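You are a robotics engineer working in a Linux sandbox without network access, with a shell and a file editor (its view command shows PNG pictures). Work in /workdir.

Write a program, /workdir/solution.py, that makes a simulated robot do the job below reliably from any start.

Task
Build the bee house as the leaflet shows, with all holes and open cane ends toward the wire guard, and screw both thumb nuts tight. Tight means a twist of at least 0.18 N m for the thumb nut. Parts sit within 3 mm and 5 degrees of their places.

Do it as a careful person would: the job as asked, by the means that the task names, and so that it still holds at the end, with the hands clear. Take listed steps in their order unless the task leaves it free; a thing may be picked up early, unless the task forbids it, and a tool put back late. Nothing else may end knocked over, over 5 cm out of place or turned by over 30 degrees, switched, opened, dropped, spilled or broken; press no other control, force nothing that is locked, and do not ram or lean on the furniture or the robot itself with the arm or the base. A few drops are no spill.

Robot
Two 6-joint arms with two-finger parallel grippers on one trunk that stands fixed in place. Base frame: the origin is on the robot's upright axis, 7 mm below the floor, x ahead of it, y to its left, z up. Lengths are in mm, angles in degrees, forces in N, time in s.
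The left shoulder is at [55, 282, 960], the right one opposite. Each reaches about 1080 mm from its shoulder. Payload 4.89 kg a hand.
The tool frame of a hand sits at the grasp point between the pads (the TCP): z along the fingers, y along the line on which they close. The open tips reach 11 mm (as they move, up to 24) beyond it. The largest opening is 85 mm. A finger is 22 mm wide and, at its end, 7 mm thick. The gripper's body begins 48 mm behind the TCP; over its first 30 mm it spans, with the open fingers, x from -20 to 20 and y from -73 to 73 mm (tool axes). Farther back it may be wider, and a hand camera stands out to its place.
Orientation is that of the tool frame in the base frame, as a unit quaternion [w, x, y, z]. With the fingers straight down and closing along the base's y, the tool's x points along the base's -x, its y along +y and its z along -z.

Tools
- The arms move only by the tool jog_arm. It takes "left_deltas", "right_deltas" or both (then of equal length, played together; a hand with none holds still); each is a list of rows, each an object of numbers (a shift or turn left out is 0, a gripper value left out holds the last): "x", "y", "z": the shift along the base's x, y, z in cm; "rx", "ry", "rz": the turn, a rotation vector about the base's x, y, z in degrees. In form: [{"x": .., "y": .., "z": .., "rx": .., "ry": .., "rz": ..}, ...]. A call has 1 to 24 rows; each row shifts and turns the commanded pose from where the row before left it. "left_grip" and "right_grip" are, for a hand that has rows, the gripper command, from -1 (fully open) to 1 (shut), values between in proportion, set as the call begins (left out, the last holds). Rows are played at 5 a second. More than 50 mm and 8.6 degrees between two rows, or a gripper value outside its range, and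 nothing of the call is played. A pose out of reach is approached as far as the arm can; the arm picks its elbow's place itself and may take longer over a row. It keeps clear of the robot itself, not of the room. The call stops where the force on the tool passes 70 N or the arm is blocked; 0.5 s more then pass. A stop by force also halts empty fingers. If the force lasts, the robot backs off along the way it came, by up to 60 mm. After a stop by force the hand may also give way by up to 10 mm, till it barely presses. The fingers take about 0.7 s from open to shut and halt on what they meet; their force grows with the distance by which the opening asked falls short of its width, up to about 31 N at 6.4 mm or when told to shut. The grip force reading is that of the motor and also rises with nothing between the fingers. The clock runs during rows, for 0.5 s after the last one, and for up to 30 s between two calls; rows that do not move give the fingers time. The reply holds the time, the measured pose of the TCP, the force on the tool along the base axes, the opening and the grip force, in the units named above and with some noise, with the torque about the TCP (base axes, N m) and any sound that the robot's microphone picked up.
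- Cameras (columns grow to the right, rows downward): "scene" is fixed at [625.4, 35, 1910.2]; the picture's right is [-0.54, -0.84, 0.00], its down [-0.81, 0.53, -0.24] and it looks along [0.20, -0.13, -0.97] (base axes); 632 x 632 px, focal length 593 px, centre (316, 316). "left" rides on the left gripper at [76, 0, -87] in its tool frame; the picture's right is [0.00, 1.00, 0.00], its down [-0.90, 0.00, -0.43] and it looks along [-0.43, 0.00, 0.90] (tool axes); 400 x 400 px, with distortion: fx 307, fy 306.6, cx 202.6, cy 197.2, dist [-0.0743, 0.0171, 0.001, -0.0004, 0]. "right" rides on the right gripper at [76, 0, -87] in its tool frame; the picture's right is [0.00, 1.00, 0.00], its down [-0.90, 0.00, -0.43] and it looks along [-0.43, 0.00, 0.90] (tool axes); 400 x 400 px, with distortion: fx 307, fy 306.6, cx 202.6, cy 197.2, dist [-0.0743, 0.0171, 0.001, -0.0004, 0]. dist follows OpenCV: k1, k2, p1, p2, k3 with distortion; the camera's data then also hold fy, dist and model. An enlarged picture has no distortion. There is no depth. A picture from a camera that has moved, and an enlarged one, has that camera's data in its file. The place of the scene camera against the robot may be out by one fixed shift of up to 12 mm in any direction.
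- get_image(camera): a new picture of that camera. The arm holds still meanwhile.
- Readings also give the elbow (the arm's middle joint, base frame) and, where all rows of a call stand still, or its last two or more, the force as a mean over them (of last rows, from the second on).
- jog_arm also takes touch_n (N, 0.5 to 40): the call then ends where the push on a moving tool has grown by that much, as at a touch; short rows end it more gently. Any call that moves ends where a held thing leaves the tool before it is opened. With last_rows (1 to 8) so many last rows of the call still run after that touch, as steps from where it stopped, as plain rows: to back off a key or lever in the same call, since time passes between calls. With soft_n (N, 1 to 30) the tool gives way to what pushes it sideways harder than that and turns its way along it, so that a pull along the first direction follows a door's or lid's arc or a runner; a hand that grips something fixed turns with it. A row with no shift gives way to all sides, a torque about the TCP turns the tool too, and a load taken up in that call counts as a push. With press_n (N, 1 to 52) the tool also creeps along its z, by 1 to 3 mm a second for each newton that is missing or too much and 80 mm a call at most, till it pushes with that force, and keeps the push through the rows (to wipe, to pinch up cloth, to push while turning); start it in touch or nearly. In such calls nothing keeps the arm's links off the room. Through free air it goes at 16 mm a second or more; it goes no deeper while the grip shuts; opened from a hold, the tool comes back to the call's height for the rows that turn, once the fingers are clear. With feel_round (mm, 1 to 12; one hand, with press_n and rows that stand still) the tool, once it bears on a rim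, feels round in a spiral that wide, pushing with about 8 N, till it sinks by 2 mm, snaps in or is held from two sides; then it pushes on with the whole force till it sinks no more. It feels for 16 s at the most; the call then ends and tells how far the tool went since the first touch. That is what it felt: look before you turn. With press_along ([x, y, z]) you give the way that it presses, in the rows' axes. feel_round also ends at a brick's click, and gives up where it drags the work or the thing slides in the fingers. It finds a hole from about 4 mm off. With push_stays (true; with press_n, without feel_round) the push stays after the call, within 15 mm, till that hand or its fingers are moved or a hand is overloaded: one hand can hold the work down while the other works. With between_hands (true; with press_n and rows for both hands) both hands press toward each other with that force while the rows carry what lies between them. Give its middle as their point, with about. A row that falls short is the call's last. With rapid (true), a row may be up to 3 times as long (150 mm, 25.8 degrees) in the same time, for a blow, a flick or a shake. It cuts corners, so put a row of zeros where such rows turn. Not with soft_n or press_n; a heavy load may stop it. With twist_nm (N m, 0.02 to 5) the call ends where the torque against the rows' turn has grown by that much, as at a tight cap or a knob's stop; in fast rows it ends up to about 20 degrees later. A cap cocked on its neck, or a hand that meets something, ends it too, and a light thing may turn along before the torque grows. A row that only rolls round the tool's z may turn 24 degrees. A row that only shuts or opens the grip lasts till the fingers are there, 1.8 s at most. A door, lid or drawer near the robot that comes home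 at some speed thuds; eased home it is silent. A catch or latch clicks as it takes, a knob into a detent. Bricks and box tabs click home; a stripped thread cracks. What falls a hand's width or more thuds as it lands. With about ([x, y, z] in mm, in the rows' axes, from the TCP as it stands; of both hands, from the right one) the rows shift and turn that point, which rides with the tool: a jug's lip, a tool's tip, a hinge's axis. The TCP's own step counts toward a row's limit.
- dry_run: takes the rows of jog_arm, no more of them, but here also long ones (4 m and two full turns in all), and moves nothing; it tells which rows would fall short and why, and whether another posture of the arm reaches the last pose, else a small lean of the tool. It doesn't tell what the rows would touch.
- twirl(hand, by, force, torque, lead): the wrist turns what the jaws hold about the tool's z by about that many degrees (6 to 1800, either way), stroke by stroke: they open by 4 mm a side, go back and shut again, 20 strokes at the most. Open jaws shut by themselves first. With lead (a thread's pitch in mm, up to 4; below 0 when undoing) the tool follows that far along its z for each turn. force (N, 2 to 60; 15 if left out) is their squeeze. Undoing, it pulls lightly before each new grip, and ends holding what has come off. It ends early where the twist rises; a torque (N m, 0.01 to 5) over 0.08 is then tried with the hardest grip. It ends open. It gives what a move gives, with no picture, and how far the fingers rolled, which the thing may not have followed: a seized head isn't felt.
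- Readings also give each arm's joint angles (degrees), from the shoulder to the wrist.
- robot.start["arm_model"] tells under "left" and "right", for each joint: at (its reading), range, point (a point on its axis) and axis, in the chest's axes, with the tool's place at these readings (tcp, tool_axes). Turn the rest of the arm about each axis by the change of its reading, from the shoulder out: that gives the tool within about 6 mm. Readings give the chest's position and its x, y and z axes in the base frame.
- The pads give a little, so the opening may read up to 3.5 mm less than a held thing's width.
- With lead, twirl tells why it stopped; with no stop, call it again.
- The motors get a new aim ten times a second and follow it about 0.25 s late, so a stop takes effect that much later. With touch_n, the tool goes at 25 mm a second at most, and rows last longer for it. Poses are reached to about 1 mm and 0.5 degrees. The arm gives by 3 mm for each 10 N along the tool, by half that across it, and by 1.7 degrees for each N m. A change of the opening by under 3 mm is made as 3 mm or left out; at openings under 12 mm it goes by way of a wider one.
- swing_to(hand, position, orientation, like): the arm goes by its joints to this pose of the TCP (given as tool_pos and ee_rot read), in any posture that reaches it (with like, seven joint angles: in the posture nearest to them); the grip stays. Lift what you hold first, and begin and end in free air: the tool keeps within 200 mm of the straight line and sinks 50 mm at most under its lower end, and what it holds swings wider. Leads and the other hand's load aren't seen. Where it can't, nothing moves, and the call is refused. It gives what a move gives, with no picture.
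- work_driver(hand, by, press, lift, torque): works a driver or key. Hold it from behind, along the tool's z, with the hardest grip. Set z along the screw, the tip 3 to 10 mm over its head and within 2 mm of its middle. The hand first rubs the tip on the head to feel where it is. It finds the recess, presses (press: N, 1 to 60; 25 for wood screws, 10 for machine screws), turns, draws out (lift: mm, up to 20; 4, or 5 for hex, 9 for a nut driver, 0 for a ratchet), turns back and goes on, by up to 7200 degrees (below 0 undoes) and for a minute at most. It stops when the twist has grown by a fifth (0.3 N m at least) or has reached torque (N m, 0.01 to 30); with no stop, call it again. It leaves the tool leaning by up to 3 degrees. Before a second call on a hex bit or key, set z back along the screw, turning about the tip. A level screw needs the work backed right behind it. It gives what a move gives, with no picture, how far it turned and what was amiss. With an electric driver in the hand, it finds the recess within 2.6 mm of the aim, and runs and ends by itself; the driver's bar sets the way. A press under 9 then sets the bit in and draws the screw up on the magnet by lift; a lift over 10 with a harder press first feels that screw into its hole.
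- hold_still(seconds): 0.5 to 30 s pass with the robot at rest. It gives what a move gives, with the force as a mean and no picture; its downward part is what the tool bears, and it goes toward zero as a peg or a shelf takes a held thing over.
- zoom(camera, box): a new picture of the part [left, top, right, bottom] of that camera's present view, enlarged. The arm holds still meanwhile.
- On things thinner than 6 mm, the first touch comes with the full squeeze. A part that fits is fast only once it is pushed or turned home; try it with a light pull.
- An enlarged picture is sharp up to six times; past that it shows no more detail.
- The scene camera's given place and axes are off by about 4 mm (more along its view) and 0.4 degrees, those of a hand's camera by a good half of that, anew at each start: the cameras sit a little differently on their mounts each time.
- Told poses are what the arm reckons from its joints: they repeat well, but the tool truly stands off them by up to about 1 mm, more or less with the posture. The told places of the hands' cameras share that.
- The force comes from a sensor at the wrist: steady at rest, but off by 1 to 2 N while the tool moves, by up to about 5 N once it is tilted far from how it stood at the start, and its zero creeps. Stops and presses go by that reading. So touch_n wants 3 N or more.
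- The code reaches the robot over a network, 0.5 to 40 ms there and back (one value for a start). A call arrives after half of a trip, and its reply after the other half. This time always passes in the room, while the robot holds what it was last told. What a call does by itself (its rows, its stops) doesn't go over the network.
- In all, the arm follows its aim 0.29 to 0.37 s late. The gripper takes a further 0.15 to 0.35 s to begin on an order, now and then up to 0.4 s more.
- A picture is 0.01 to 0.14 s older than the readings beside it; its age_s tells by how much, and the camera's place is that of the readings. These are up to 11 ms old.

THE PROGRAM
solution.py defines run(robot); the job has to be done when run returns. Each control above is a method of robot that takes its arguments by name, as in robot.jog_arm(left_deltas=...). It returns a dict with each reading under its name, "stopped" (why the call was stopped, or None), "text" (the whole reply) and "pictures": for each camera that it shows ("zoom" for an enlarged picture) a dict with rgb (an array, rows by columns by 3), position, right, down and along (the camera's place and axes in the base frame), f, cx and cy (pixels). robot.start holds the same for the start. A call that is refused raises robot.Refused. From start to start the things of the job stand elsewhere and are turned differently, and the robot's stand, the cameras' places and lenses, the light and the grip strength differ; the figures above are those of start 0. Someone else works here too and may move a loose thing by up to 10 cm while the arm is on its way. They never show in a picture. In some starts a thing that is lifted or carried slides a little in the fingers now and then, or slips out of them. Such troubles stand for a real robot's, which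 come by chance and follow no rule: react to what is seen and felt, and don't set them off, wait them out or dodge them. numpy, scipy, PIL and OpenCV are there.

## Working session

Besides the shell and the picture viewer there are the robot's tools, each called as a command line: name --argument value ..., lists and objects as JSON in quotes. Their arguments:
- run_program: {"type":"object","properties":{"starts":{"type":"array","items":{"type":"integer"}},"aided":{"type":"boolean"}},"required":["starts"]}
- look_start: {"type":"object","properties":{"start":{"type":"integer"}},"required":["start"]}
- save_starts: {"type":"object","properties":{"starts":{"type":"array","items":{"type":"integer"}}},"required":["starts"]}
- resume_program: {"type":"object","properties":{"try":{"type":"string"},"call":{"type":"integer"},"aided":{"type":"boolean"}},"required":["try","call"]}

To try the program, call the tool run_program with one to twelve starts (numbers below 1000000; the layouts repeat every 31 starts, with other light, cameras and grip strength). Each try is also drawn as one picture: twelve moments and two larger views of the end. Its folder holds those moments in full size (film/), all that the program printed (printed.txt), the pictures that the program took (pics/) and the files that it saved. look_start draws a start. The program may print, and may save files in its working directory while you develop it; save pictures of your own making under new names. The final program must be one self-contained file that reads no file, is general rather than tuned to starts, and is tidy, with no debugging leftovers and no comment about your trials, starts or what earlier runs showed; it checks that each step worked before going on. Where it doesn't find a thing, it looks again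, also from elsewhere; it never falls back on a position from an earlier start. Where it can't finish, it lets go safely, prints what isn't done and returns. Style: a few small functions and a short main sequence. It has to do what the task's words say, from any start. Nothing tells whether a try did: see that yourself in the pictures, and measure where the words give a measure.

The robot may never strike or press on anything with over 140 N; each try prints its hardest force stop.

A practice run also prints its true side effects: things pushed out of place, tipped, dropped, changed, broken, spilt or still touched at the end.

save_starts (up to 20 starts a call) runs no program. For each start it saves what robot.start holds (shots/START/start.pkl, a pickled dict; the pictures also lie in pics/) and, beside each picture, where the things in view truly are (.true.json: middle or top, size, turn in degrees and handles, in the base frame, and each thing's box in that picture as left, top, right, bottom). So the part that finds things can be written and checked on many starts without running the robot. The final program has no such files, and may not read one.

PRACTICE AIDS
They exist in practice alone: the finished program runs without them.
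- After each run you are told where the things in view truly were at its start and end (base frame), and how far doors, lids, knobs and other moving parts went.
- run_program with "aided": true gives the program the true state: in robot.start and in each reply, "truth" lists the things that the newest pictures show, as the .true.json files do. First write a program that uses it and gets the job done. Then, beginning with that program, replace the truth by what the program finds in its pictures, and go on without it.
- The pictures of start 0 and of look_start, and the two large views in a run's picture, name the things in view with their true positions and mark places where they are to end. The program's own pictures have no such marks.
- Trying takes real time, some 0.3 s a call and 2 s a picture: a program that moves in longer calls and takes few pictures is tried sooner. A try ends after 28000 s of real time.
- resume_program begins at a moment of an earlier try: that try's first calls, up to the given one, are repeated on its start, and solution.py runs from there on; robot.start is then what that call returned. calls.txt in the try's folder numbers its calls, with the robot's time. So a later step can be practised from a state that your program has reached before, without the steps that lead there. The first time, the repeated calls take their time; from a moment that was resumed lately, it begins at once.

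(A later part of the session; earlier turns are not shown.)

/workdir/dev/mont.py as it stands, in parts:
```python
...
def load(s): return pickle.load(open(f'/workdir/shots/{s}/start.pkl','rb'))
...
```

View /workdir/tmp/a.png

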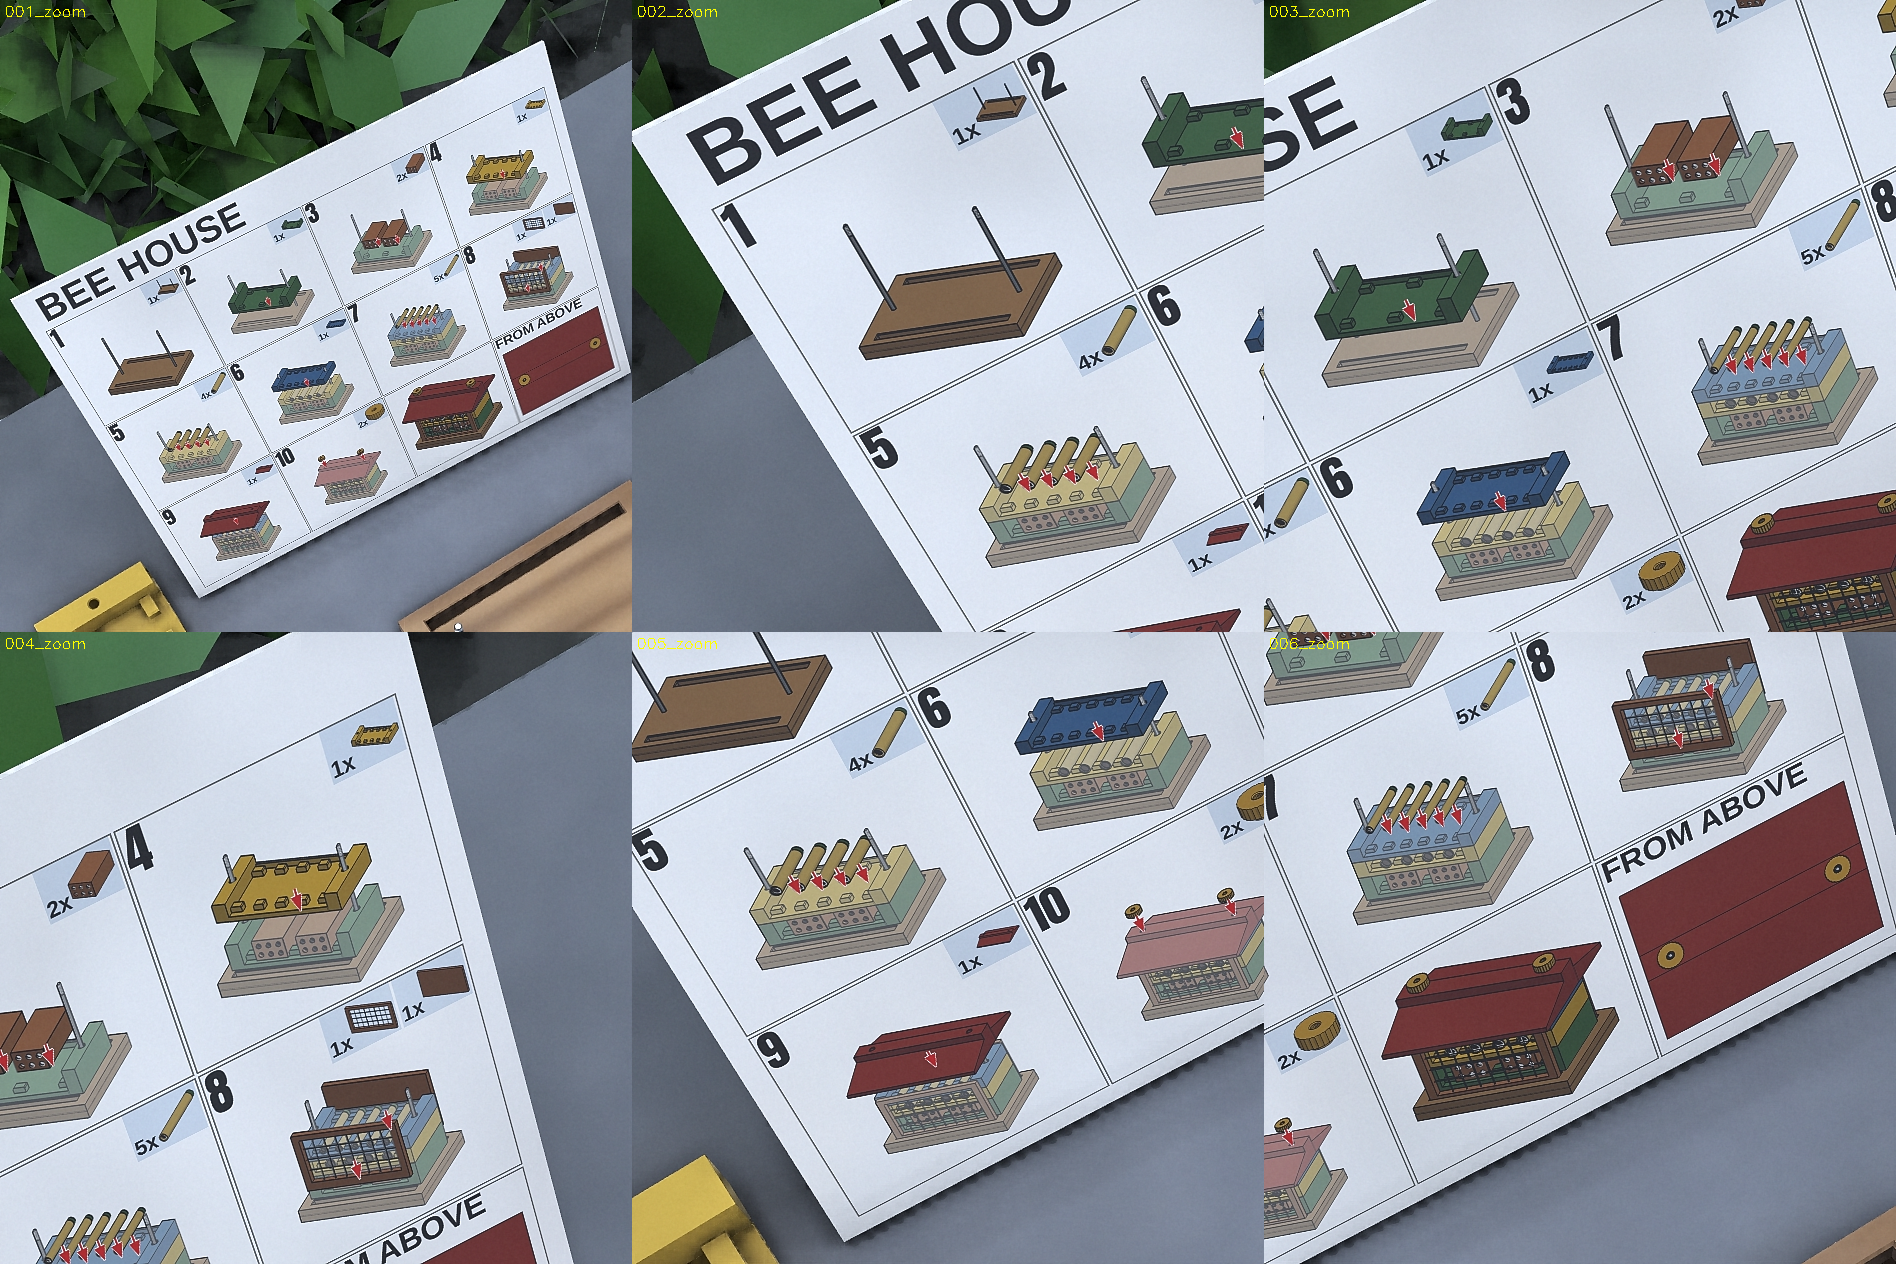

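View /workdir/tmp/b.png

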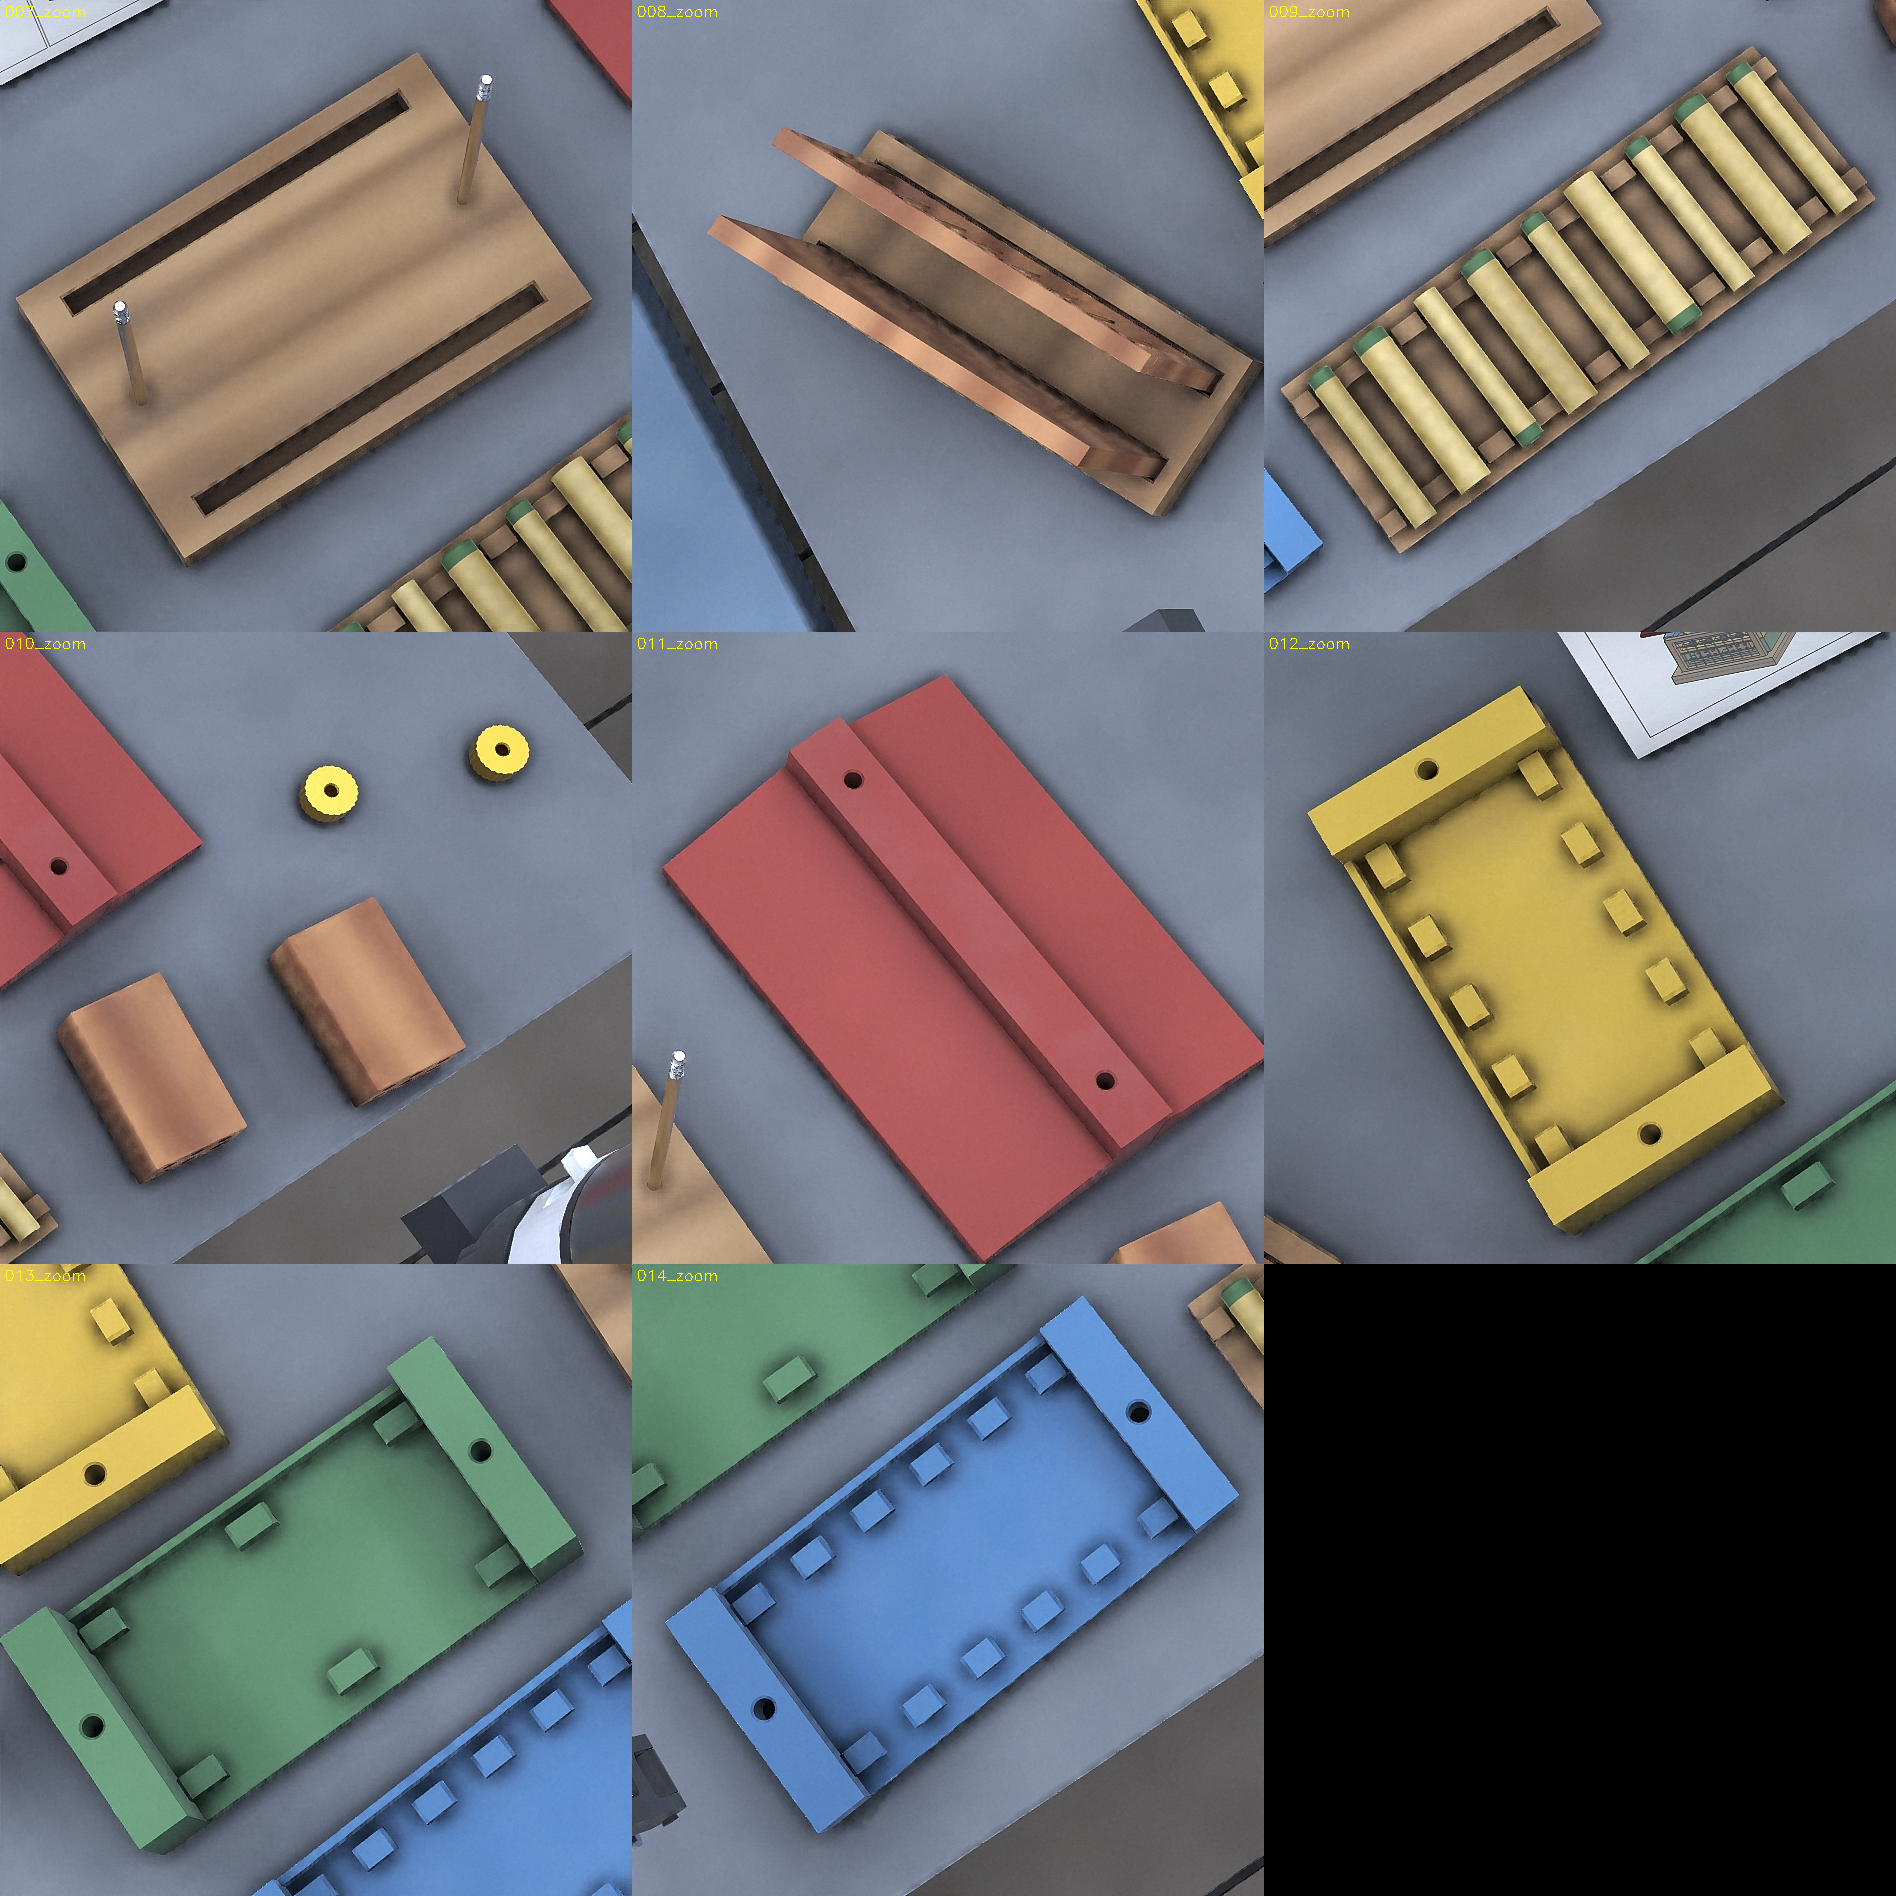

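```bash
cd /workdir; cat > dev/tr.py <<'E'
import json,pickle,numpy as np
def truth(s):
    out=[]
    for c in ('scene','left','right'):
        t=json.load(open(f'/workdir/shots/{s}/pics/000_{c}.true.json'))
        for x in [v for v in t.values() if isinstance(v,list)][0]:
            if not any(y['name']==x['name'] and y['centre']==x['centre'] for y in out): out.append(x)
    return out
if __name__=='__main__':
  names=set()
  for s in range(40):
    T=truth(s)
    names|={(x['name'],tuple(x['size'])) for x in T}
    f=lambda x:'(%4d %4d %4d)'%(x['centre'][0],x['centre'][1],x['yaw'])
    g=lambda n,h=None:' '.join(f(x) for x in T if x['name']==n and (h is None or x['size'][2]==h))
    cs=sorted([x for x in T if 'cane' in x['name']],key=lambda x:-x['centre'][1])
    print('%2d'%s,'F',g('bee house floor'),'G',g('nest tray',44),'Y',g('nest tray',30),'B',g('nest tray',25),'bl',g('drilled block'),'P',g('back panel'),'C',f(cs[0]),f(cs[-1]),''.join(('T' if 'thick' in x['name'] else 't')+('+' if x['yaw']>0 else '-') for x in cs))
  print(names)
  for s in range(40):
    d=pickle.load(open(f'/workdir/shots/{s}/start.pkl','rb'));p=d['pictures']['scene'];l=d['pictures']['left']
    print(s,p['position'],p['along'],p['f'],p['rgb'].shape,p.get('dist'),'|',d['left_tool_pos'],d['right_tool_pos'],d['left_ee_rot'],d['right_ee_rot'],l['f'],l['cx'],l['cy'],l['position']-d['left_tool_pos'],l['along'],d['chest position'])
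E
python3 dev/tr.py
```

```text
 0 F ( 912 -150   90) G ( 867  122  -86) Y (1042  167    1) B ( 735  101  -84) bl ( 727 -415  -97) ( 700 -532  -97) P ( 953  354   27) C ( 723  -51  -86) ( 739 -315  -86) t-T-t+T-t-T+t-T-t-
 1 F ( 908 -198    6) G ( 824   41  -94) Y ( 977   79  -94) B ( 690   41  -86) bl ( 665 -461 -173) ( 871 -657 -141) P ( 786  253   -9) C ( 701 -104  -93) ( 685 -368  -93) t-T-t+T-t-T+t-T-t-
 2 F ( 881 -168  -95) G ( 834  157  -97) Y ( 977  156  -93) B ( 697  148  -92) bl ( 674 -352   98) ( 674 -459  -70) P ( 835  370    5) C ( 718   -5  -90) ( 719 -269  -90) t-T-t+T-t-T+t-T-t-
 3 F ( 883  127 -177) G ( 757  327  -74) Y ( 911  370  -75) B ( 632  297  -78) bl ( 725 -173  -85) ( 750 -313 -119) P ( 777  572    1) C ( 671  153  -81) ( 712 -107  -81) t-T-t+T-t-T+t-T-t-
 4 F ( 942  -41 -106) G ( 815  242  -79) Y ( 940  291  -69) B ( 668  210  -77) bl ( 847 -290  -79) ( 828 -385  -90) P ( 681  429    0) C ( 721   62  -79) ( 771 -197  -79) t-T-t+T-t-T+t-T-t-
 5 F ( 895 -198  -81) G ( 823   43  -85) Y ( 977   80 -100) B ( 686   77  -87) bl ( 723 -451  -71) ( 725 -564   18) P ( 970  275    7) C ( 682  -92  -83) ( 714 -354  -83) t-T-t+T-t-T+t-T-t-
 6 F ( 841 -301   88) G ( 831   29 -100) Y ( 991   14  -90) B ( 705   43 -100) bl ( 606 -432   82) ( 595 -548  101) P ( 911  246  -26) C ( 665  -92  -97) ( 632 -354  -97) t-T-t+T-t-T+t-T-t-
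 7 F ( 896  -34   94) G ( 808  194  -84) Y ( 954  211  -84) B ( 685  200  -82) bl ( 877 -548   23) ( 738 -403 -131) P ( 940  417   -7) C ( 682   26  -81) ( 724 -235  -81) t-T-t+T-t-T+t-T-t-
 8 F ( 920  -38  -67) G ( 831  208  -82) Y ( 962  247  -81) B ( 696  172  -75) bl ( 800 -416   55) ( 873 -544 -139) P ( 761  397   14) C ( 729  -20  -86) ( 747 -283  -86) t-T-t+T-t-T+t-T-t-
 9 F ( 904   -1  -78) G ( 800  231  -74) Y ( 938  261  -79) B ( 665  205  -75) bl (1032 -460  -25) ( 833 -405  -46) P ( 818  468   -5) C ( 727   47  -78) ( 783 -211  -78) t-T-t+T-t-T+t-T-t-
10 F ( 915   -6  -78) G ( 788  242  -89) Y ( 955  281  -73) B ( 656  181  -81) bl ( 730 -313   91) ( 767 -445  131) P ( 729  446   17) C ( 757   30  -85) ( 780 -233  -85) t-T-t+T-t-T+t-T-t-
11 F ( 865 -114  -84) G ( 795  132  -83) Y ( 932  133   87) B ( 668  175   92) bl ( 750 -415 -164) ( 779 -655 -164) P ( 864  370   15) C ( 711  -32  -95) ( 686 -295  -95) t-T-t+T-t-T+t-T-t-
12 F ( 878   19 -172) G ( 795  237  -84) Y ( 937  294  -84) B ( 665  225  -78) bl ( 713 -378 -115) ( 816 -486  138) P ( 716  440    4) C ( 671   48  -85) ( 694 -215  -85) t-T-t+T-t-T+t-T-t-
13 F ( 925 -222   86) G ( 859  115  -95) Y ( 981   72 -100) B ( 730  124 -100) bl ( 663 -374  -84) ( 675 -464  -98) P ( 843  341    5) C ( 756  -34  -96) ( 728 -296  -96) t-T-t+T-t-T+t-T-t-
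14 F ( 883 -139  158) G ( 812  110  -96) Y ( 960  107  -93) B ( 666  121  -88) bl ( 726 -415 -156) ( 952 -362   19) P ( 910  301   -7) C ( 687  -55  -95) ( 663 -318  -95) t-T-t+T-t-T+t-T-t-
15 F ( 919   35 -162) G ( 806  292  -85) Y ( 951  272  -76) B ( 671  299  -81) bl ( 805 -195  100) ( 763 -346  148) P ( 830  533  -14) C ( 699  134  -81) ( 740 -127  -81) t-T-t+T-t-T+t-T-t-
16 F ( 922 -174   78) G ( 871  112 -104) Y (1004   77  -96) B ( 749  179 -108) bl ( 726 -633  -46) ( 610 -528   85) P ( 996  325  -36) C ( 696   -2  -94) ( 680 -265  -94) t-T-t+T-t-T+t-T-t-
17 F ( 930  141   -7) G ( 828  350  -81) Y ( 959  372  -89) B ( 668  339   98) bl ( 790 -173  105) ( 787 -258  103) P ( 771  580  -21) C ( 713  178  -84) ( 740  -85  -84) t-T-t+T-t-T+t-T-t-
18 F ( 838 -304 -177) G ( 808   18  -96) Y ( 946  -38 -103) B ( 680   92 -102) bl ( 559 -428   67) ( 596 -562  -10) P ( 986  194  -16) C ( 667 -108 -101) ( 615 -366 -101) t-T-t+T-t-T+t-T-t-
19 F ( 840 -240 -109) G ( 832   26  -98) Y ( 964   13  -93) B ( 708  106 -100) bl ( 672 -434  -81) ( 689 -585   11) P ( 923  271   11) C ( 687  -81  -96) ( 659 -344  -96) t-T-t+T-t-T+t-T-t-
20 F ( 904 -140   50) G ( 821  164  -91) Y (1004  158  -98) B ( 697  188  -87) bl ( 715 -398 -114) ( 791 -631  100) P ( 898  391   28) C ( 700   18  -92) ( 692 -246  -92) t-T-t+T-t-T+t-T-t-
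21 F ( 878   65  -17) G ( 759  285  -82) Y ( 915  323  -88) B ( 621  279  -78) bl ( 710 -249  -21) ( 810 -414  101) P ( 696  524  -21) C ( 639  135  -85) ( 663 -128  -85) t-T-t+T-t-T+t-T-t-
22 F ( 896 -125  -94) G ( 816  141  -88) Y ( 945  147  -93) B ( 690  149  -88) bl ( 722 -345  117) ( 722 -503  -69) P ( 813  343    5) C ( 709   -2  -88) ( 717 -266  -88) t-T-t+T-t-T+t-T-t-
23 F ( 903 -406  -92) G ( 885  -82 -100) Y (1016 -117 -101) B ( 754  -40  -93) bl ( 661 -792  165) ( 681 -579  170) P ( 998  132  -41) C ( 759 -218 -111) ( 662 -463 -111) t-T-t+T-t-T+t-T-t-
24 F ( 894 -334  174) G ( 823 -106  -92) Y ( 963 -117  -91) B ( 699  -23  -94) bl ( 743 -542  -95) ( 666 -651   98) P ( 815  198  -33) C ( 668 -187  -94) ( 648 -450  -94) t-T-t+T-t-T+t-T-t-
25 F ( 909 -277   32) G ( 839  -10  -92) Y ( 985  -32  -93) B ( 704  -12  -96) bl ( 784 -447   89) ( 667 -502  -94) P ( 908  223  -42) C ( 671 -156  -96) ( 642 -418  -96) t-T-t+T-t-T+t-T-t-
26 F ( 933 -227  121) G ( 873   54  -92) Y (1013   33 -102) B ( 749   69  -96) bl ( 664 -538  155) ( 671 -691  -72) P ( 929  278  -28) C ( 747 -124 -103) ( 690 -381 -103) t-T-t+T-t-T+t-T-t-
27 F ( 871 -154  178) G ( 812  121  -96) Y ( 951   59  -95) B ( 686  157  -93) bl ( 620 -370  -88) ( 601 -492  -23) P ( 900  314    4) C ( 672  -20 -100) ( 624 -280 -100) t-T-t+T-t-T+t-T-t-
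28 F ( 896 -123  -96) G ( 877  136  -90) Y (1033  134  -90) B ( 729  123  -89) bl ( 722 -406  -77) ( 778 -502  -84) P ( 846  355  -24) C ( 741  -34  -97) ( 710 -296  -97) t-T-t+T-t-T+t-T-t-
29 F ( 912 -111   95) G ( 860  127  -88) Y ( 990  130  -91) B ( 734  150  -88) bl ( 806 -540  177) ( 802 -391  -17) P ( 982  358  -32) C ( 760  -33  -97) ( 726 -295  -97) t-T-t+T-t-T+t-T-t-
30 F ( 886 -285 -180) G ( 864   38  -98) Y (1015   29 -109) B ( 726   91   89) bl ( 633 -411   84) ( 609 -547  -71) P (1009  251  -26) C ( 684  -66  -96) ( 657 -328  -96) t-T-t+T-t-T+t-T-t-
31 F ( 912 -150   90) G ( 867  122  -86) Y (1042  167    1) B ( 735  101  -84) bl ( 727 -415  -97) ( 700 -532  -97) P ( 953  354   27) C ( 723  -51  -86) ( 739 -315  -86) t-T-t+T-t-T+t-T-t-
32 F ( 908 -198    6) G ( 825   41  -94) Y ( 977   79  -94) B ( 690   41  -86) bl ( 665 -461 -173) ( 871 -658 -141) P ( 786  253   -9) C ( 701 -104  -93) ( 685 -368  -93) t-T-t+T-t-T+t-T-t-
33 F ( 881 -168  -95) G ( 834  157  -97) Y ( 977  156  -93) B ( 697  148  -92) bl ( 674 -352   98) ( 674 -459  -70) P ( 835  370    5) C ( 718   -5  -90) ( 719 -269  -90) t-T-t+T-t-T+t-T-t-
34 F ( 883  127 -177) G ( 757  327  -74) Y ( 911  370  -75) B ( 632  297  -78) bl ( 725 -173  -85) ( 750 -313 -119) P ( 777  572    1) C ( 671  153  -81) ( 712 -107  -81) t-T-t+T-t-T+t-T-t-
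35 F ( 942  -41 -106) G ( 815  242  -79) Y ( 940  291  -69) B ( 668  210  -77) bl ( 847 -290  -79) ( 828 -385  -90) P ( 681  429    0) C ( 721   62  -79) ( 771 -197  -79) t-T-t+T-t-T+t-T-t-
36 F ( 895 -198  -81) G ( 823   43  -85) Y ( 977   80 -100) B ( 686   77  -87) bl ( 723 -451  -71) ( 725 -564   18) P ( 970  275    7) C ( 682  -92  -83) ( 714 -354  -83) t-T-t+T-t-T+t-T-t-
37 F ( 841 -300   88) G ( 831   30 -100) Y ( 991   15  -90) B ( 705   43 -100) bl ( 606 -431   83) ( 595 -547  101) P ( 911  247  -26) C ( 665  -92  -97) ( 633 -354  -97) t-T-t+T-t-T+t-T-t-
38 F ( 896  -34   94) G ( 808  194  -84) Y ( 954  211  -84) B ( 685  200  -82) bl ( 877 -548   23) ( 738 -403 -131) P ( 940  417   -7) C ( 682   26  -81) ( 724 -235  -81) t-T-t+T-t-T+t-T-t-
39 F ( 920  -38  -67) G ( 831  208  -82) Y ( 962  247  -81) B ( 696  172  -75) bl ( 800 -416   55) ( 873 -544 -139) P ( 761  397   14) C ( 729  -20  -86) ( 747 -283  -86) t-T-t+T-t-T+t-T-t-
{('bee house floor', (230.0, 150.0, 177.0)), ('nest tray', (204.0, 100.0, 25.0)), ('drilled block', (52.0, 90.0, 34.0)), ('nest tray', (204.0, 100.0, 44.0)), ('back panel', (190.0, 9.0, 110.0)), ('thin bamboo cane', (13.0, 90.0, 13.0)), ('nest tray', (204.0, 100.0, 30.0)), ('thick bamboo cane', (18.0, 90.0, 18.0))}
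0 [ 625.4   35.  1910.2] [ 0.2029 -0.1313 -0.9704] 593.3 (632, 632, 3) None | [701.9, 261.8, 1006.5] [555.6, -331.2, 1039.5] [0.0, 0.0, 1.0, 0.0] [0.0, 0.0, 1.0, 0.0] 307.0 202.6 197.2 [-76.1   0.8  86.9] [ 4.307e-01 -5.000e-04 -9.025e-01] [-0.0, 0.1, 959.9]
1 [ 599.6 -138.3 1881.3] [ 0.1706 -0.0389 -0.9846] 617.0 (632, 632, 3) None | [545.8, 127.8, 1069.3] [633.7, -403.5, 1081.1] [0.0, 0.0, 1.0, 0.0] [0.0, 0.0, 1.0, 0.0] 307.0 202.6 197.2 [-76.2   1.   86.6] [ 4.313e-01 -9.000e-04 -9.022e-01] [-0.2, -0.0, 960.0]
2 [ 628.2  719.1 1531.4] [ 0.2077 -0.6763 -0.7067] 711.3 (632, 632, 3) None | [541.5, 143.4, 1000.2] [580.9, -302.5, 1011.0] [0.0, 0.0, 1.0, 0.0] [0.001, 0.0, 1.0, -0.001] 307.0 202.6 197.2 [-75.9   0.8  87. ] [ 4.301e-01  2.000e-04 -9.028e-01] [0.1, -0.1, 960.0]
3 [ 579.3  187.6 1909.2] [ 0.1891 -0.0812 -0.9786] 569.1 (632, 632, 3) None | [572.0, 457.5, 1034.2] [640.3, -88.9, 984.6] [-0.002, -0.003, 1.0, -0.002] [0.0, 0.0, 1.0, 0.0] 307.0 202.6 197.2 [-75.6   0.4  87.1] [ 4.274e-01  9.000e-04 -9.040e-01] [0.0, 0.2, 960.0]
4 [ 700.6 -285.  1884.5] [ 0.1452  0.2219 -0.9642] 589.6 (632, 632, 3) None | [628.8, 380.9, 1020.7] [532.8, -173.8, 1091.3] [0.0, 0.0, 1.0, 0.0] [0.001, -0.001, 1.0, 0.0] 307.0 202.6 197.2 [-76.    0.7  86.7] [ 0.4294 -0.0022 -0.9031] [-0.0, 0.0, 960.0]
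5 [ 445.8 -173.6 2267.8] [ 0.2435 -0.0283 -0.9695] 739.4 (632, 632, 3) None | [632.1, 215.6, 1094.9] [681.1, -331.9, 1079.7] [0.0, 0.0, 1.0, 0.0] [-0.001, 0.001, 1.0, 0.0] 307.0 202.6 197.2 [-76.1   0.9  87. ] [ 4.328e-01 -7.000e-04 -9.014e-01] [-0.2, 0.0, 960.0]
6 [ 463.2  -48.3 1879.3] [ 0.2742 -0.1066 -0.9557] 594.9 (632, 632, 3) None | [543.4, 137.6, 1033.8] [619.0, -438.5, 1075.5] [0.0, 0.0, 1.0, 0.0] [0.0, 0.0, 1.0, 0.0] 307.0 202.6 197.2 [-76.    1.1  86.8] [ 4.293e-01  8.000e-04 -9.031e-01] [0.1, -0.0, 959.9]
7 [ 622.3 -359.2 1879.8] [ 0.2188  0.247  -0.944 ] 693.6 (632, 632, 3) None | [521.0, 206.7, 992.2] [523.3, -199.6, 1045.6] [0.0, 0.0, 1.0, 0.0] [0.0, 0.0, 1.0, 0.0] 307.0 202.6 197.2 [-76.2   1.1  86.7] [ 4.300e-01  4.000e-04 -9.028e-01] [0.2, 0.1, 960.1]
8 [ 663.6 -260.2 1878.3] [ 0.1519  0.1618 -0.9751] 621.2 (632, 632, 3) None | [515.2, 221.6, 1066.9] [590.7, -174.4, 1091.5] [0.0, 0.0, 1.0, 0.0] [0.0, 0.0, 1.0, -0.001] 307.0 202.6 197.2 [-76.2   0.7  86.5] [ 4.305e-01 -6.000e-04 -9.026e-01] [-0.1, -0.1, 960.0]
9 [ 547.4  238.1 1857.9] [ 0.2743 -0.1875 -0.9432] 667.1 (632, 632, 3) None | [513.4, 224.3, 1074.6] [622.9, -180.9, 1013.8] [0.0, 0.0, 1.0, 0.0] [0.0, 0.0, 1.0, 0.0] 307.0 202.6 197.2 [-75.9   0.9  86.8] [ 0.4289  0.0012 -0.9034] [0.0, -0.0, 960.2]
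10 [ 645.4 -175.3 1869. ] [ 0.1682  0.1458 -0.9749] 571.8 (632, 632, 3) None | [650.5, 400.0, 1035.6] [671.6, -263.8, 991.7] [0.001, 0.0, 1.0, 0.0] [0.0, 0.0, 1.0, 0.0] 307.0 202.6 197.2 [-76.3   0.8  86.9] [ 0.4318 -0.0014 -0.902 ] [-0.1, -0.1, 960.0]
11 [ 439.1   25.6 1853.7] [ 0.3364 -0.0729 -0.9389] 619.9 (632, 632, 3) None | [571.2, 237.4, 982.9] [692.1, -392.5, 974.6] [0.0, 0.0, 1.0, 0.0] [0.001, 0.0, 1.0, 0.0] 307.0 202.6 197.2 [-76.1   0.8  86.8] [ 4.306e-01  2.000e-04 -9.025e-01] [0.0, -0.1, 960.1]
12 [ 701.3 -610.3 1691.6] [ 0.1418  0.4946 -0.8575] 552.1 (632, 632, 3) None | [605.9, 361.9, 981.6] [670.4, -158.6, 977.5] [0.0, 0.0, 1.0, 0.0] [0.0, 0.0, 1.0, 0.0] 307.0 202.6 197.2 [-76.2   0.7  87.1] [ 4.298e-01 -4.000e-04 -9.030e-01] [-0.1, -0.1, 960.0]
13 [ 725.8  706.3 1450.8] [ 0.0612 -0.7517 -0.6567] 677.8 (632, 632, 3) None | [539.4, 153.1, 1011.0] [625.1, -354.7, 1075.6] [-0.001, -0.001, 1.0, -0.001] [0.0, 0.0, 1.0, 0.0] 307.0 202.6 197.2 [-75.7   0.7  86.9] [ 4.270e-01 -7.000e-04 -9.042e-01] [-0.1, -0.1, 959.8]
14 [ 381.3  -35.6 2278.5] [ 0.2665 -0.0617 -0.9619] 821.6 (632, 632, 3) None | [602.7, 270.5, 1084.7] [656.5, -352.5, 1073.5] [0.0, -0.001, 1.0, 0.0] [0.001, -0.001, 1.0, 0.0] 307.0 202.6 197.2 [-76.3   0.8  86.4] [ 0.432   0.001  -0.9019] [-0.1, -0.0, 960.0]
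15 [ 570.7  -75.4 1888. ] [ 0.213   0.1071 -0.9712] 572.9 (632, 632, 3) None | [563.9, 319.5, 1082.7] [547.6, -120.0, 1006.9] [0.0, 0.0, 1.0, 0.0] [0.0, 0.0, 1.0, 0.0] 307.0 202.6 197.2 [-76.    1.2  86.8] [ 4.302e-01  2.000e-04 -9.028e-01] [0.1, 0.1, 959.9]
16 [ 620.6   95.5 1901.9] [ 0.1817 -0.1814 -0.9665] 613.5 (632, 632, 3) None | [642.5, 247.6, 1065.8] [525.9, -323.4, 983.2] [0.0, 0.0, 1.0, 0.0] [-0.001, 0.0, 1.0, 0.0] 307.0 202.6 197.2 [-76.    0.7  86.8] [ 0.4294  0.0015 -0.9031] [-0.0, 0.1, 960.3]
17 [ 561.7  293.8 1895.5] [ 0.2015 -0.1638 -0.9657] 654.8 (632, 632, 3) None | [578.8, 385.6, 1077.9] [596.8, -84.8, 1061.8] [-0.001, -0.001, 1.0, 0.0] [0.0, -0.001, 1.0, 0.0] 307.0 202.6 197.2 [-75.8   0.9  86.9] [ 4.286e-01  6.000e-04 -9.035e-01] [0.0, 0.1, 960.0]
18 [ 404.7  -41.9 2216.5] [ 0.2496 -0.118  -0.9611] 777.7 (632, 632, 3) None | [597.9, 130.6, 1009.0] [556.5, -337.8, 1076.3] [0.0, 0.0, 1.0, 0.0] [0.0, 0.0, 1.0, 0.0] 307.0 202.6 197.2 [-75.6   0.6  86.7] [ 0.4288  0.0015 -0.9034] [0.1, -0.0, 960.1]
19 [ 477.6  118.3 1872.7] [ 0.2988 -0.2635 -0.9172] 628.3 (632, 632, 3) None | [621.6, 175.1, 991.9] [520.5, -333.9, 981.5] [0.0, 0.0, 1.0, 0.0] [0.001, 0.003, 1.0, 0.001] 307.0 202.6 197.2 [-76.1   0.9  87. ] [ 4.312e-01 -4.000e-04 -9.022e-01] [-0.1, 0.1, 960.0]
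20 [ 572.4 -451.9 1929.5] [ 0.2649  0.2224 -0.9383] 609.0 (632, 632, 3) None | [621.1, 313.1, 1017.0] [554.8, -291.9, 1049.3] [0.0, 0.0, 1.0, 0.0] [0.0, 0.0, 1.0, 0.0] 307.0 202.6 197.2 [-75.8   0.7  86.6] [ 0.4298  0.0011 -0.9029] [-0.1, -0.1, 960.0]
21 [ 517.7  257.5 1861.5] [ 0.2018 -0.1899 -0.9609] 649.3 (632, 632, 3) None | [625.4, 436.6, 988.6] [672.8, -151.2, 1003.3] [0.0, 0.0, 1.0, 0.0] [0.0, 0.0, 1.0, 0.0] 307.0 202.6 197.2 [-75.9   1.   86.9] [ 4.311e-01 -5.000e-04 -9.023e-01] [0.1, -0.0, 960.1]
22 [ 652.6  196.7 1830.7] [ 0.0912 -0.2538 -0.963 ] 596.8 (632, 632, 3) None | [522.9, 203.1, 1000.1] [581.5, -316.4, 1061.5] [0.0, -0.003, 1.0, 0.0] [0.0, 0.001, 1.0, 0.0] 307.0 202.6 197.2 [-76.1   0.4  86.7] [ 0.4314  0.0021 -0.9021] [0.0, -0.0, 960.1]
23 [ 543.4   50.8 1878.4] [ 0.2469 -0.3009 -0.9211] 648.6 (632, 632, 3) None | [552.9, 93.4, 1094.3] [513.1, -422.4, 1067.7] [0.0, 0.0, 1.0, 0.0] [0.0, -0.001, 1.0, 0.0] 307.0 202.6 197.2 [-75.9   0.7  87. ] [ 0.4293  0.002  -0.9031] [-0.0, -0.1, 960.1]
24 [ 498.8  184.2 2192.7] [ 0.1577 -0.2992 -0.9411] 798.8 (632, 632, 3) None | [559.6, 34.6, 1044.5] [561.3, -404.2, 1010.8] [0.0, 0.0, 1.0, 0.0] [0.001, 0.001, 1.0, 0.0] 307.0 202.6 197.2 [-76.    0.9  86.8] [ 4.314e-01 -7.000e-04 -9.022e-01] [-0.1, 0.0, 959.9]
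25 [ 472.1  -97.9 1958.7] [ 0.2671 -0.0905 -0.9594] 593.0 (632, 632, 3) None | [548.8, 113.3, 1079.8] [551.1, -349.8, 1073.6] [0.0, 0.0, 1.0, 0.0] [0.001, 0.0, 1.0, 0.0] 307.0 202.6 197.2 [-75.8   0.7  86.8] [ 4.298e-01  4.000e-04 -9.029e-01] [-0.0, 0.2, 959.8]
26 [ 583.4 -510.6 1855.5] [ 0.2314  0.1994 -0.9522] 599.5 (632, 632, 3) None | [544.4, 133.1, 1012.0] [605.7, -313.8, 1081.9] [0.0, -0.001, 1.0, 0.0] [0.001, -0.001, 1.0, 0.0] 307.0 202.6 197.2 [-76.2   0.6  86.5] [ 0.4307 -0.0018 -0.9025] [0.1, 0.1, 959.9]
27 [ 505.5  287.5 2165.5] [ 0.1812 -0.2756 -0.944 ] 846.2 (632, 632, 3) None | [565.7, 205.7, 1043.0] [610.7, -349.7, 1003.1] [0.0, -0.001, 1.0, 0.0] [0.0, 0.0, 1.0, 0.0] 307.0 202.6 197.2 [-76.1   0.7  86.5] [ 0.4305  0.0011 -0.9026] [-0.1, 0.1, 959.9]
28 [ 638.4 -138.  1895.2] [ 0.1354  0.0329 -0.9902] 551.5 (632, 632, 3) None | [530.3, 182.6, 1078.2] [664.2, -291.9, 1006.1] [0.001, 0.001, 1.0, 0.0] [0.0, 0.0, 1.0, 0.0] 307.0 202.6 197.2 [-76.2   0.7  86.8] [ 4.304e-01  6.000e-04 -9.027e-01] [0.0, -0.2, 960.0]
29 [ 587.7  -42.3 1906. ] [ 0.2144 -0.0182 -0.9766] 569.7 (632, 632, 3) None | [606.0, 175.3, 1076.2] [621.2, -359.1, 1081.7] [0.001, 0.0, 1.0, 0.0] [0.001, 0.0, 1.0, 0.0] 307.0 202.6 197.2 [-76.2   0.7  86.8] [ 4.308e-01  5.000e-04 -9.024e-01] [0.1, 0.1, 960.0]
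30 [ 388.2 -100.2 2217.9] [ 0.259  -0.0421 -0.965 ] 763.9 (632, 632, 3) None | [538.9, 154.6, 997.4] [677.4, -417.8, 1074.2] [0.0, 0.001, 1.0, 0.0] [0.0, 0.001, 1.0, 0.0] 307.0 202.6 197.2 [-76.1   0.7  86.7] [ 4.295e-01 -7.000e-04 -9.031e-01] [0.1, 0.1, 960.1]
31 [ 501.7  660.1 1448.7] [ 0.4051 -0.6737 -0.6181] 745.1 (632, 632, 3) None | [528.4, 187.3, 1004.5] [696.2, -274.5, 1031.9] [0.0, 0.0, 1.0, 0.0] [0.0, 0.001, 1.0, 0.0] 307.0 202.6 197.2 [-76.    0.8  86.5] [ 4.297e-01 -9.000e-04 -9.030e-01] [0.0, -0.2, 960.2]
32 [ 557.4   63.8 1837.2] [ 0.1894 -0.2171 -0.9576] 644.9 (632, 632, 3) None | [550.1, 107.8, 1049.7] [512.0, -351.1, 1073.7] [0.0, 0.0, 1.0, 0.0] [0.0, 0.001, 1.0, 0.0] 307.0 202.6 197.2 [-75.9   1.   86.8] [ 4.299e-01 -1.000e-04 -9.029e-01] [0.0, -0.1, 960.0]
33 [ 554.9   86.4 1919.4] [ 0.2388 -0.1782 -0.9546] 636.4 (632, 632, 3) None | [698.1, 318.8, 991.7] [521.6, -315.2, 1054.1] [0.0, -0.001, 1.0, 0.0] [0.0, 0.0, 1.0, 0.0] 307.0 202.6 197.2 [-76.    0.6  86.9] [ 0.43    0.     -0.9028] [-0.0, 0.0, 959.8]
34 [ 396.8  143.8 1864.4] [ 0.357  -0.0626 -0.932 ] 547.6 (632, 632, 3) None | [585.1, 421.6, 1041.0] [541.2, -146.0, 1058.6] [0.0, 0.0, 1.0, 0.0] [-0.001, 0.0, 1.0, 0.0] 307.0 202.6 197.2 [-76.    0.9  86.6] [ 4.292e-01  2.000e-04 -9.033e-01] [0.0, -0.1, 959.9]
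35 [ 341.5  151.1 2177.7] [ 0.3274 -0.1148 -0.9379] 850.1 (632, 632, 3) None | [547.3, 266.9, 1032.0] [532.8, -174.1, 1099.1] [0.0, 0.002, 1.0, 0.0] [0.0, 0.0, 1.0, 0.0] 307.0 202.6 197.2 [-75.9   0.9  86.6] [ 0.4314 -0.0011 -0.9021] [0.1, -0.0, 960.0]
36 [ 608.9 -258.8 1938.5] [ 0.146   0.0245 -0.989 ] 585.7 (632, 632, 3) None | [550.5, 105.8, 1028.0] [667.0, -353.2, 987.0] [0.0, 0.0, 1.0, 0.0] [0.001, 0.0, 1.0, 0.0] 307.0 202.6 197.2 [-75.9   0.8  86.6] [ 4.307e-01 -1.000e-04 -9.025e-01] [0.1, -0.1, 960.1]
37 [ 514.4 -142.6 1899.5] [ 0.2011 -0.0624 -0.9776] 535.7 (632, 632, 3) None | [550.3, 105.1, 1027.5] [608.4, -451.5, 978.5] [0.0, 0.0, 1.0, 0.0] [0.0, 0.0, 1.0, 0.0] 307.0 202.6 197.2 [-75.9   0.6  86.8] [ 4.295e-01  2.000e-04 -9.030e-01] [0.1, -0.0, 960.2]
38 [ 584.9   64.  1891.7] [ 0.2512 -0.0727 -0.9652] 575.9 (632, 632, 3) None | [697.3, 354.1, 1056.1] [532.8, -172.5, 1083.1] [0.0, 0.0, 1.0, 0.001] [0.0, -0.001, 1.0, 0.0] 307.0 202.6 197.2 [-76.4   0.6  86.7] [ 0.4304  0.0011 -0.9027] [-0.1, -0.0, 960.0]
39 [ 688.4 -383.3 1856.4] [ 0.1465  0.2421 -0.9591] 563.2 (632, 632, 3) None | [550.6, 276.7, 1017.3] [619.2, -261.8, 1074.5] [0.0, 0.0, 1.0, 0.0] [-0.001, 0.0, 1.0, 0.0] 307.0 202.6 197.2 [-76.1   1.1  86.8] [ 4.314e-01  5.000e-04 -9.021e-01] [-0.1, -0.1, 960.0]
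```

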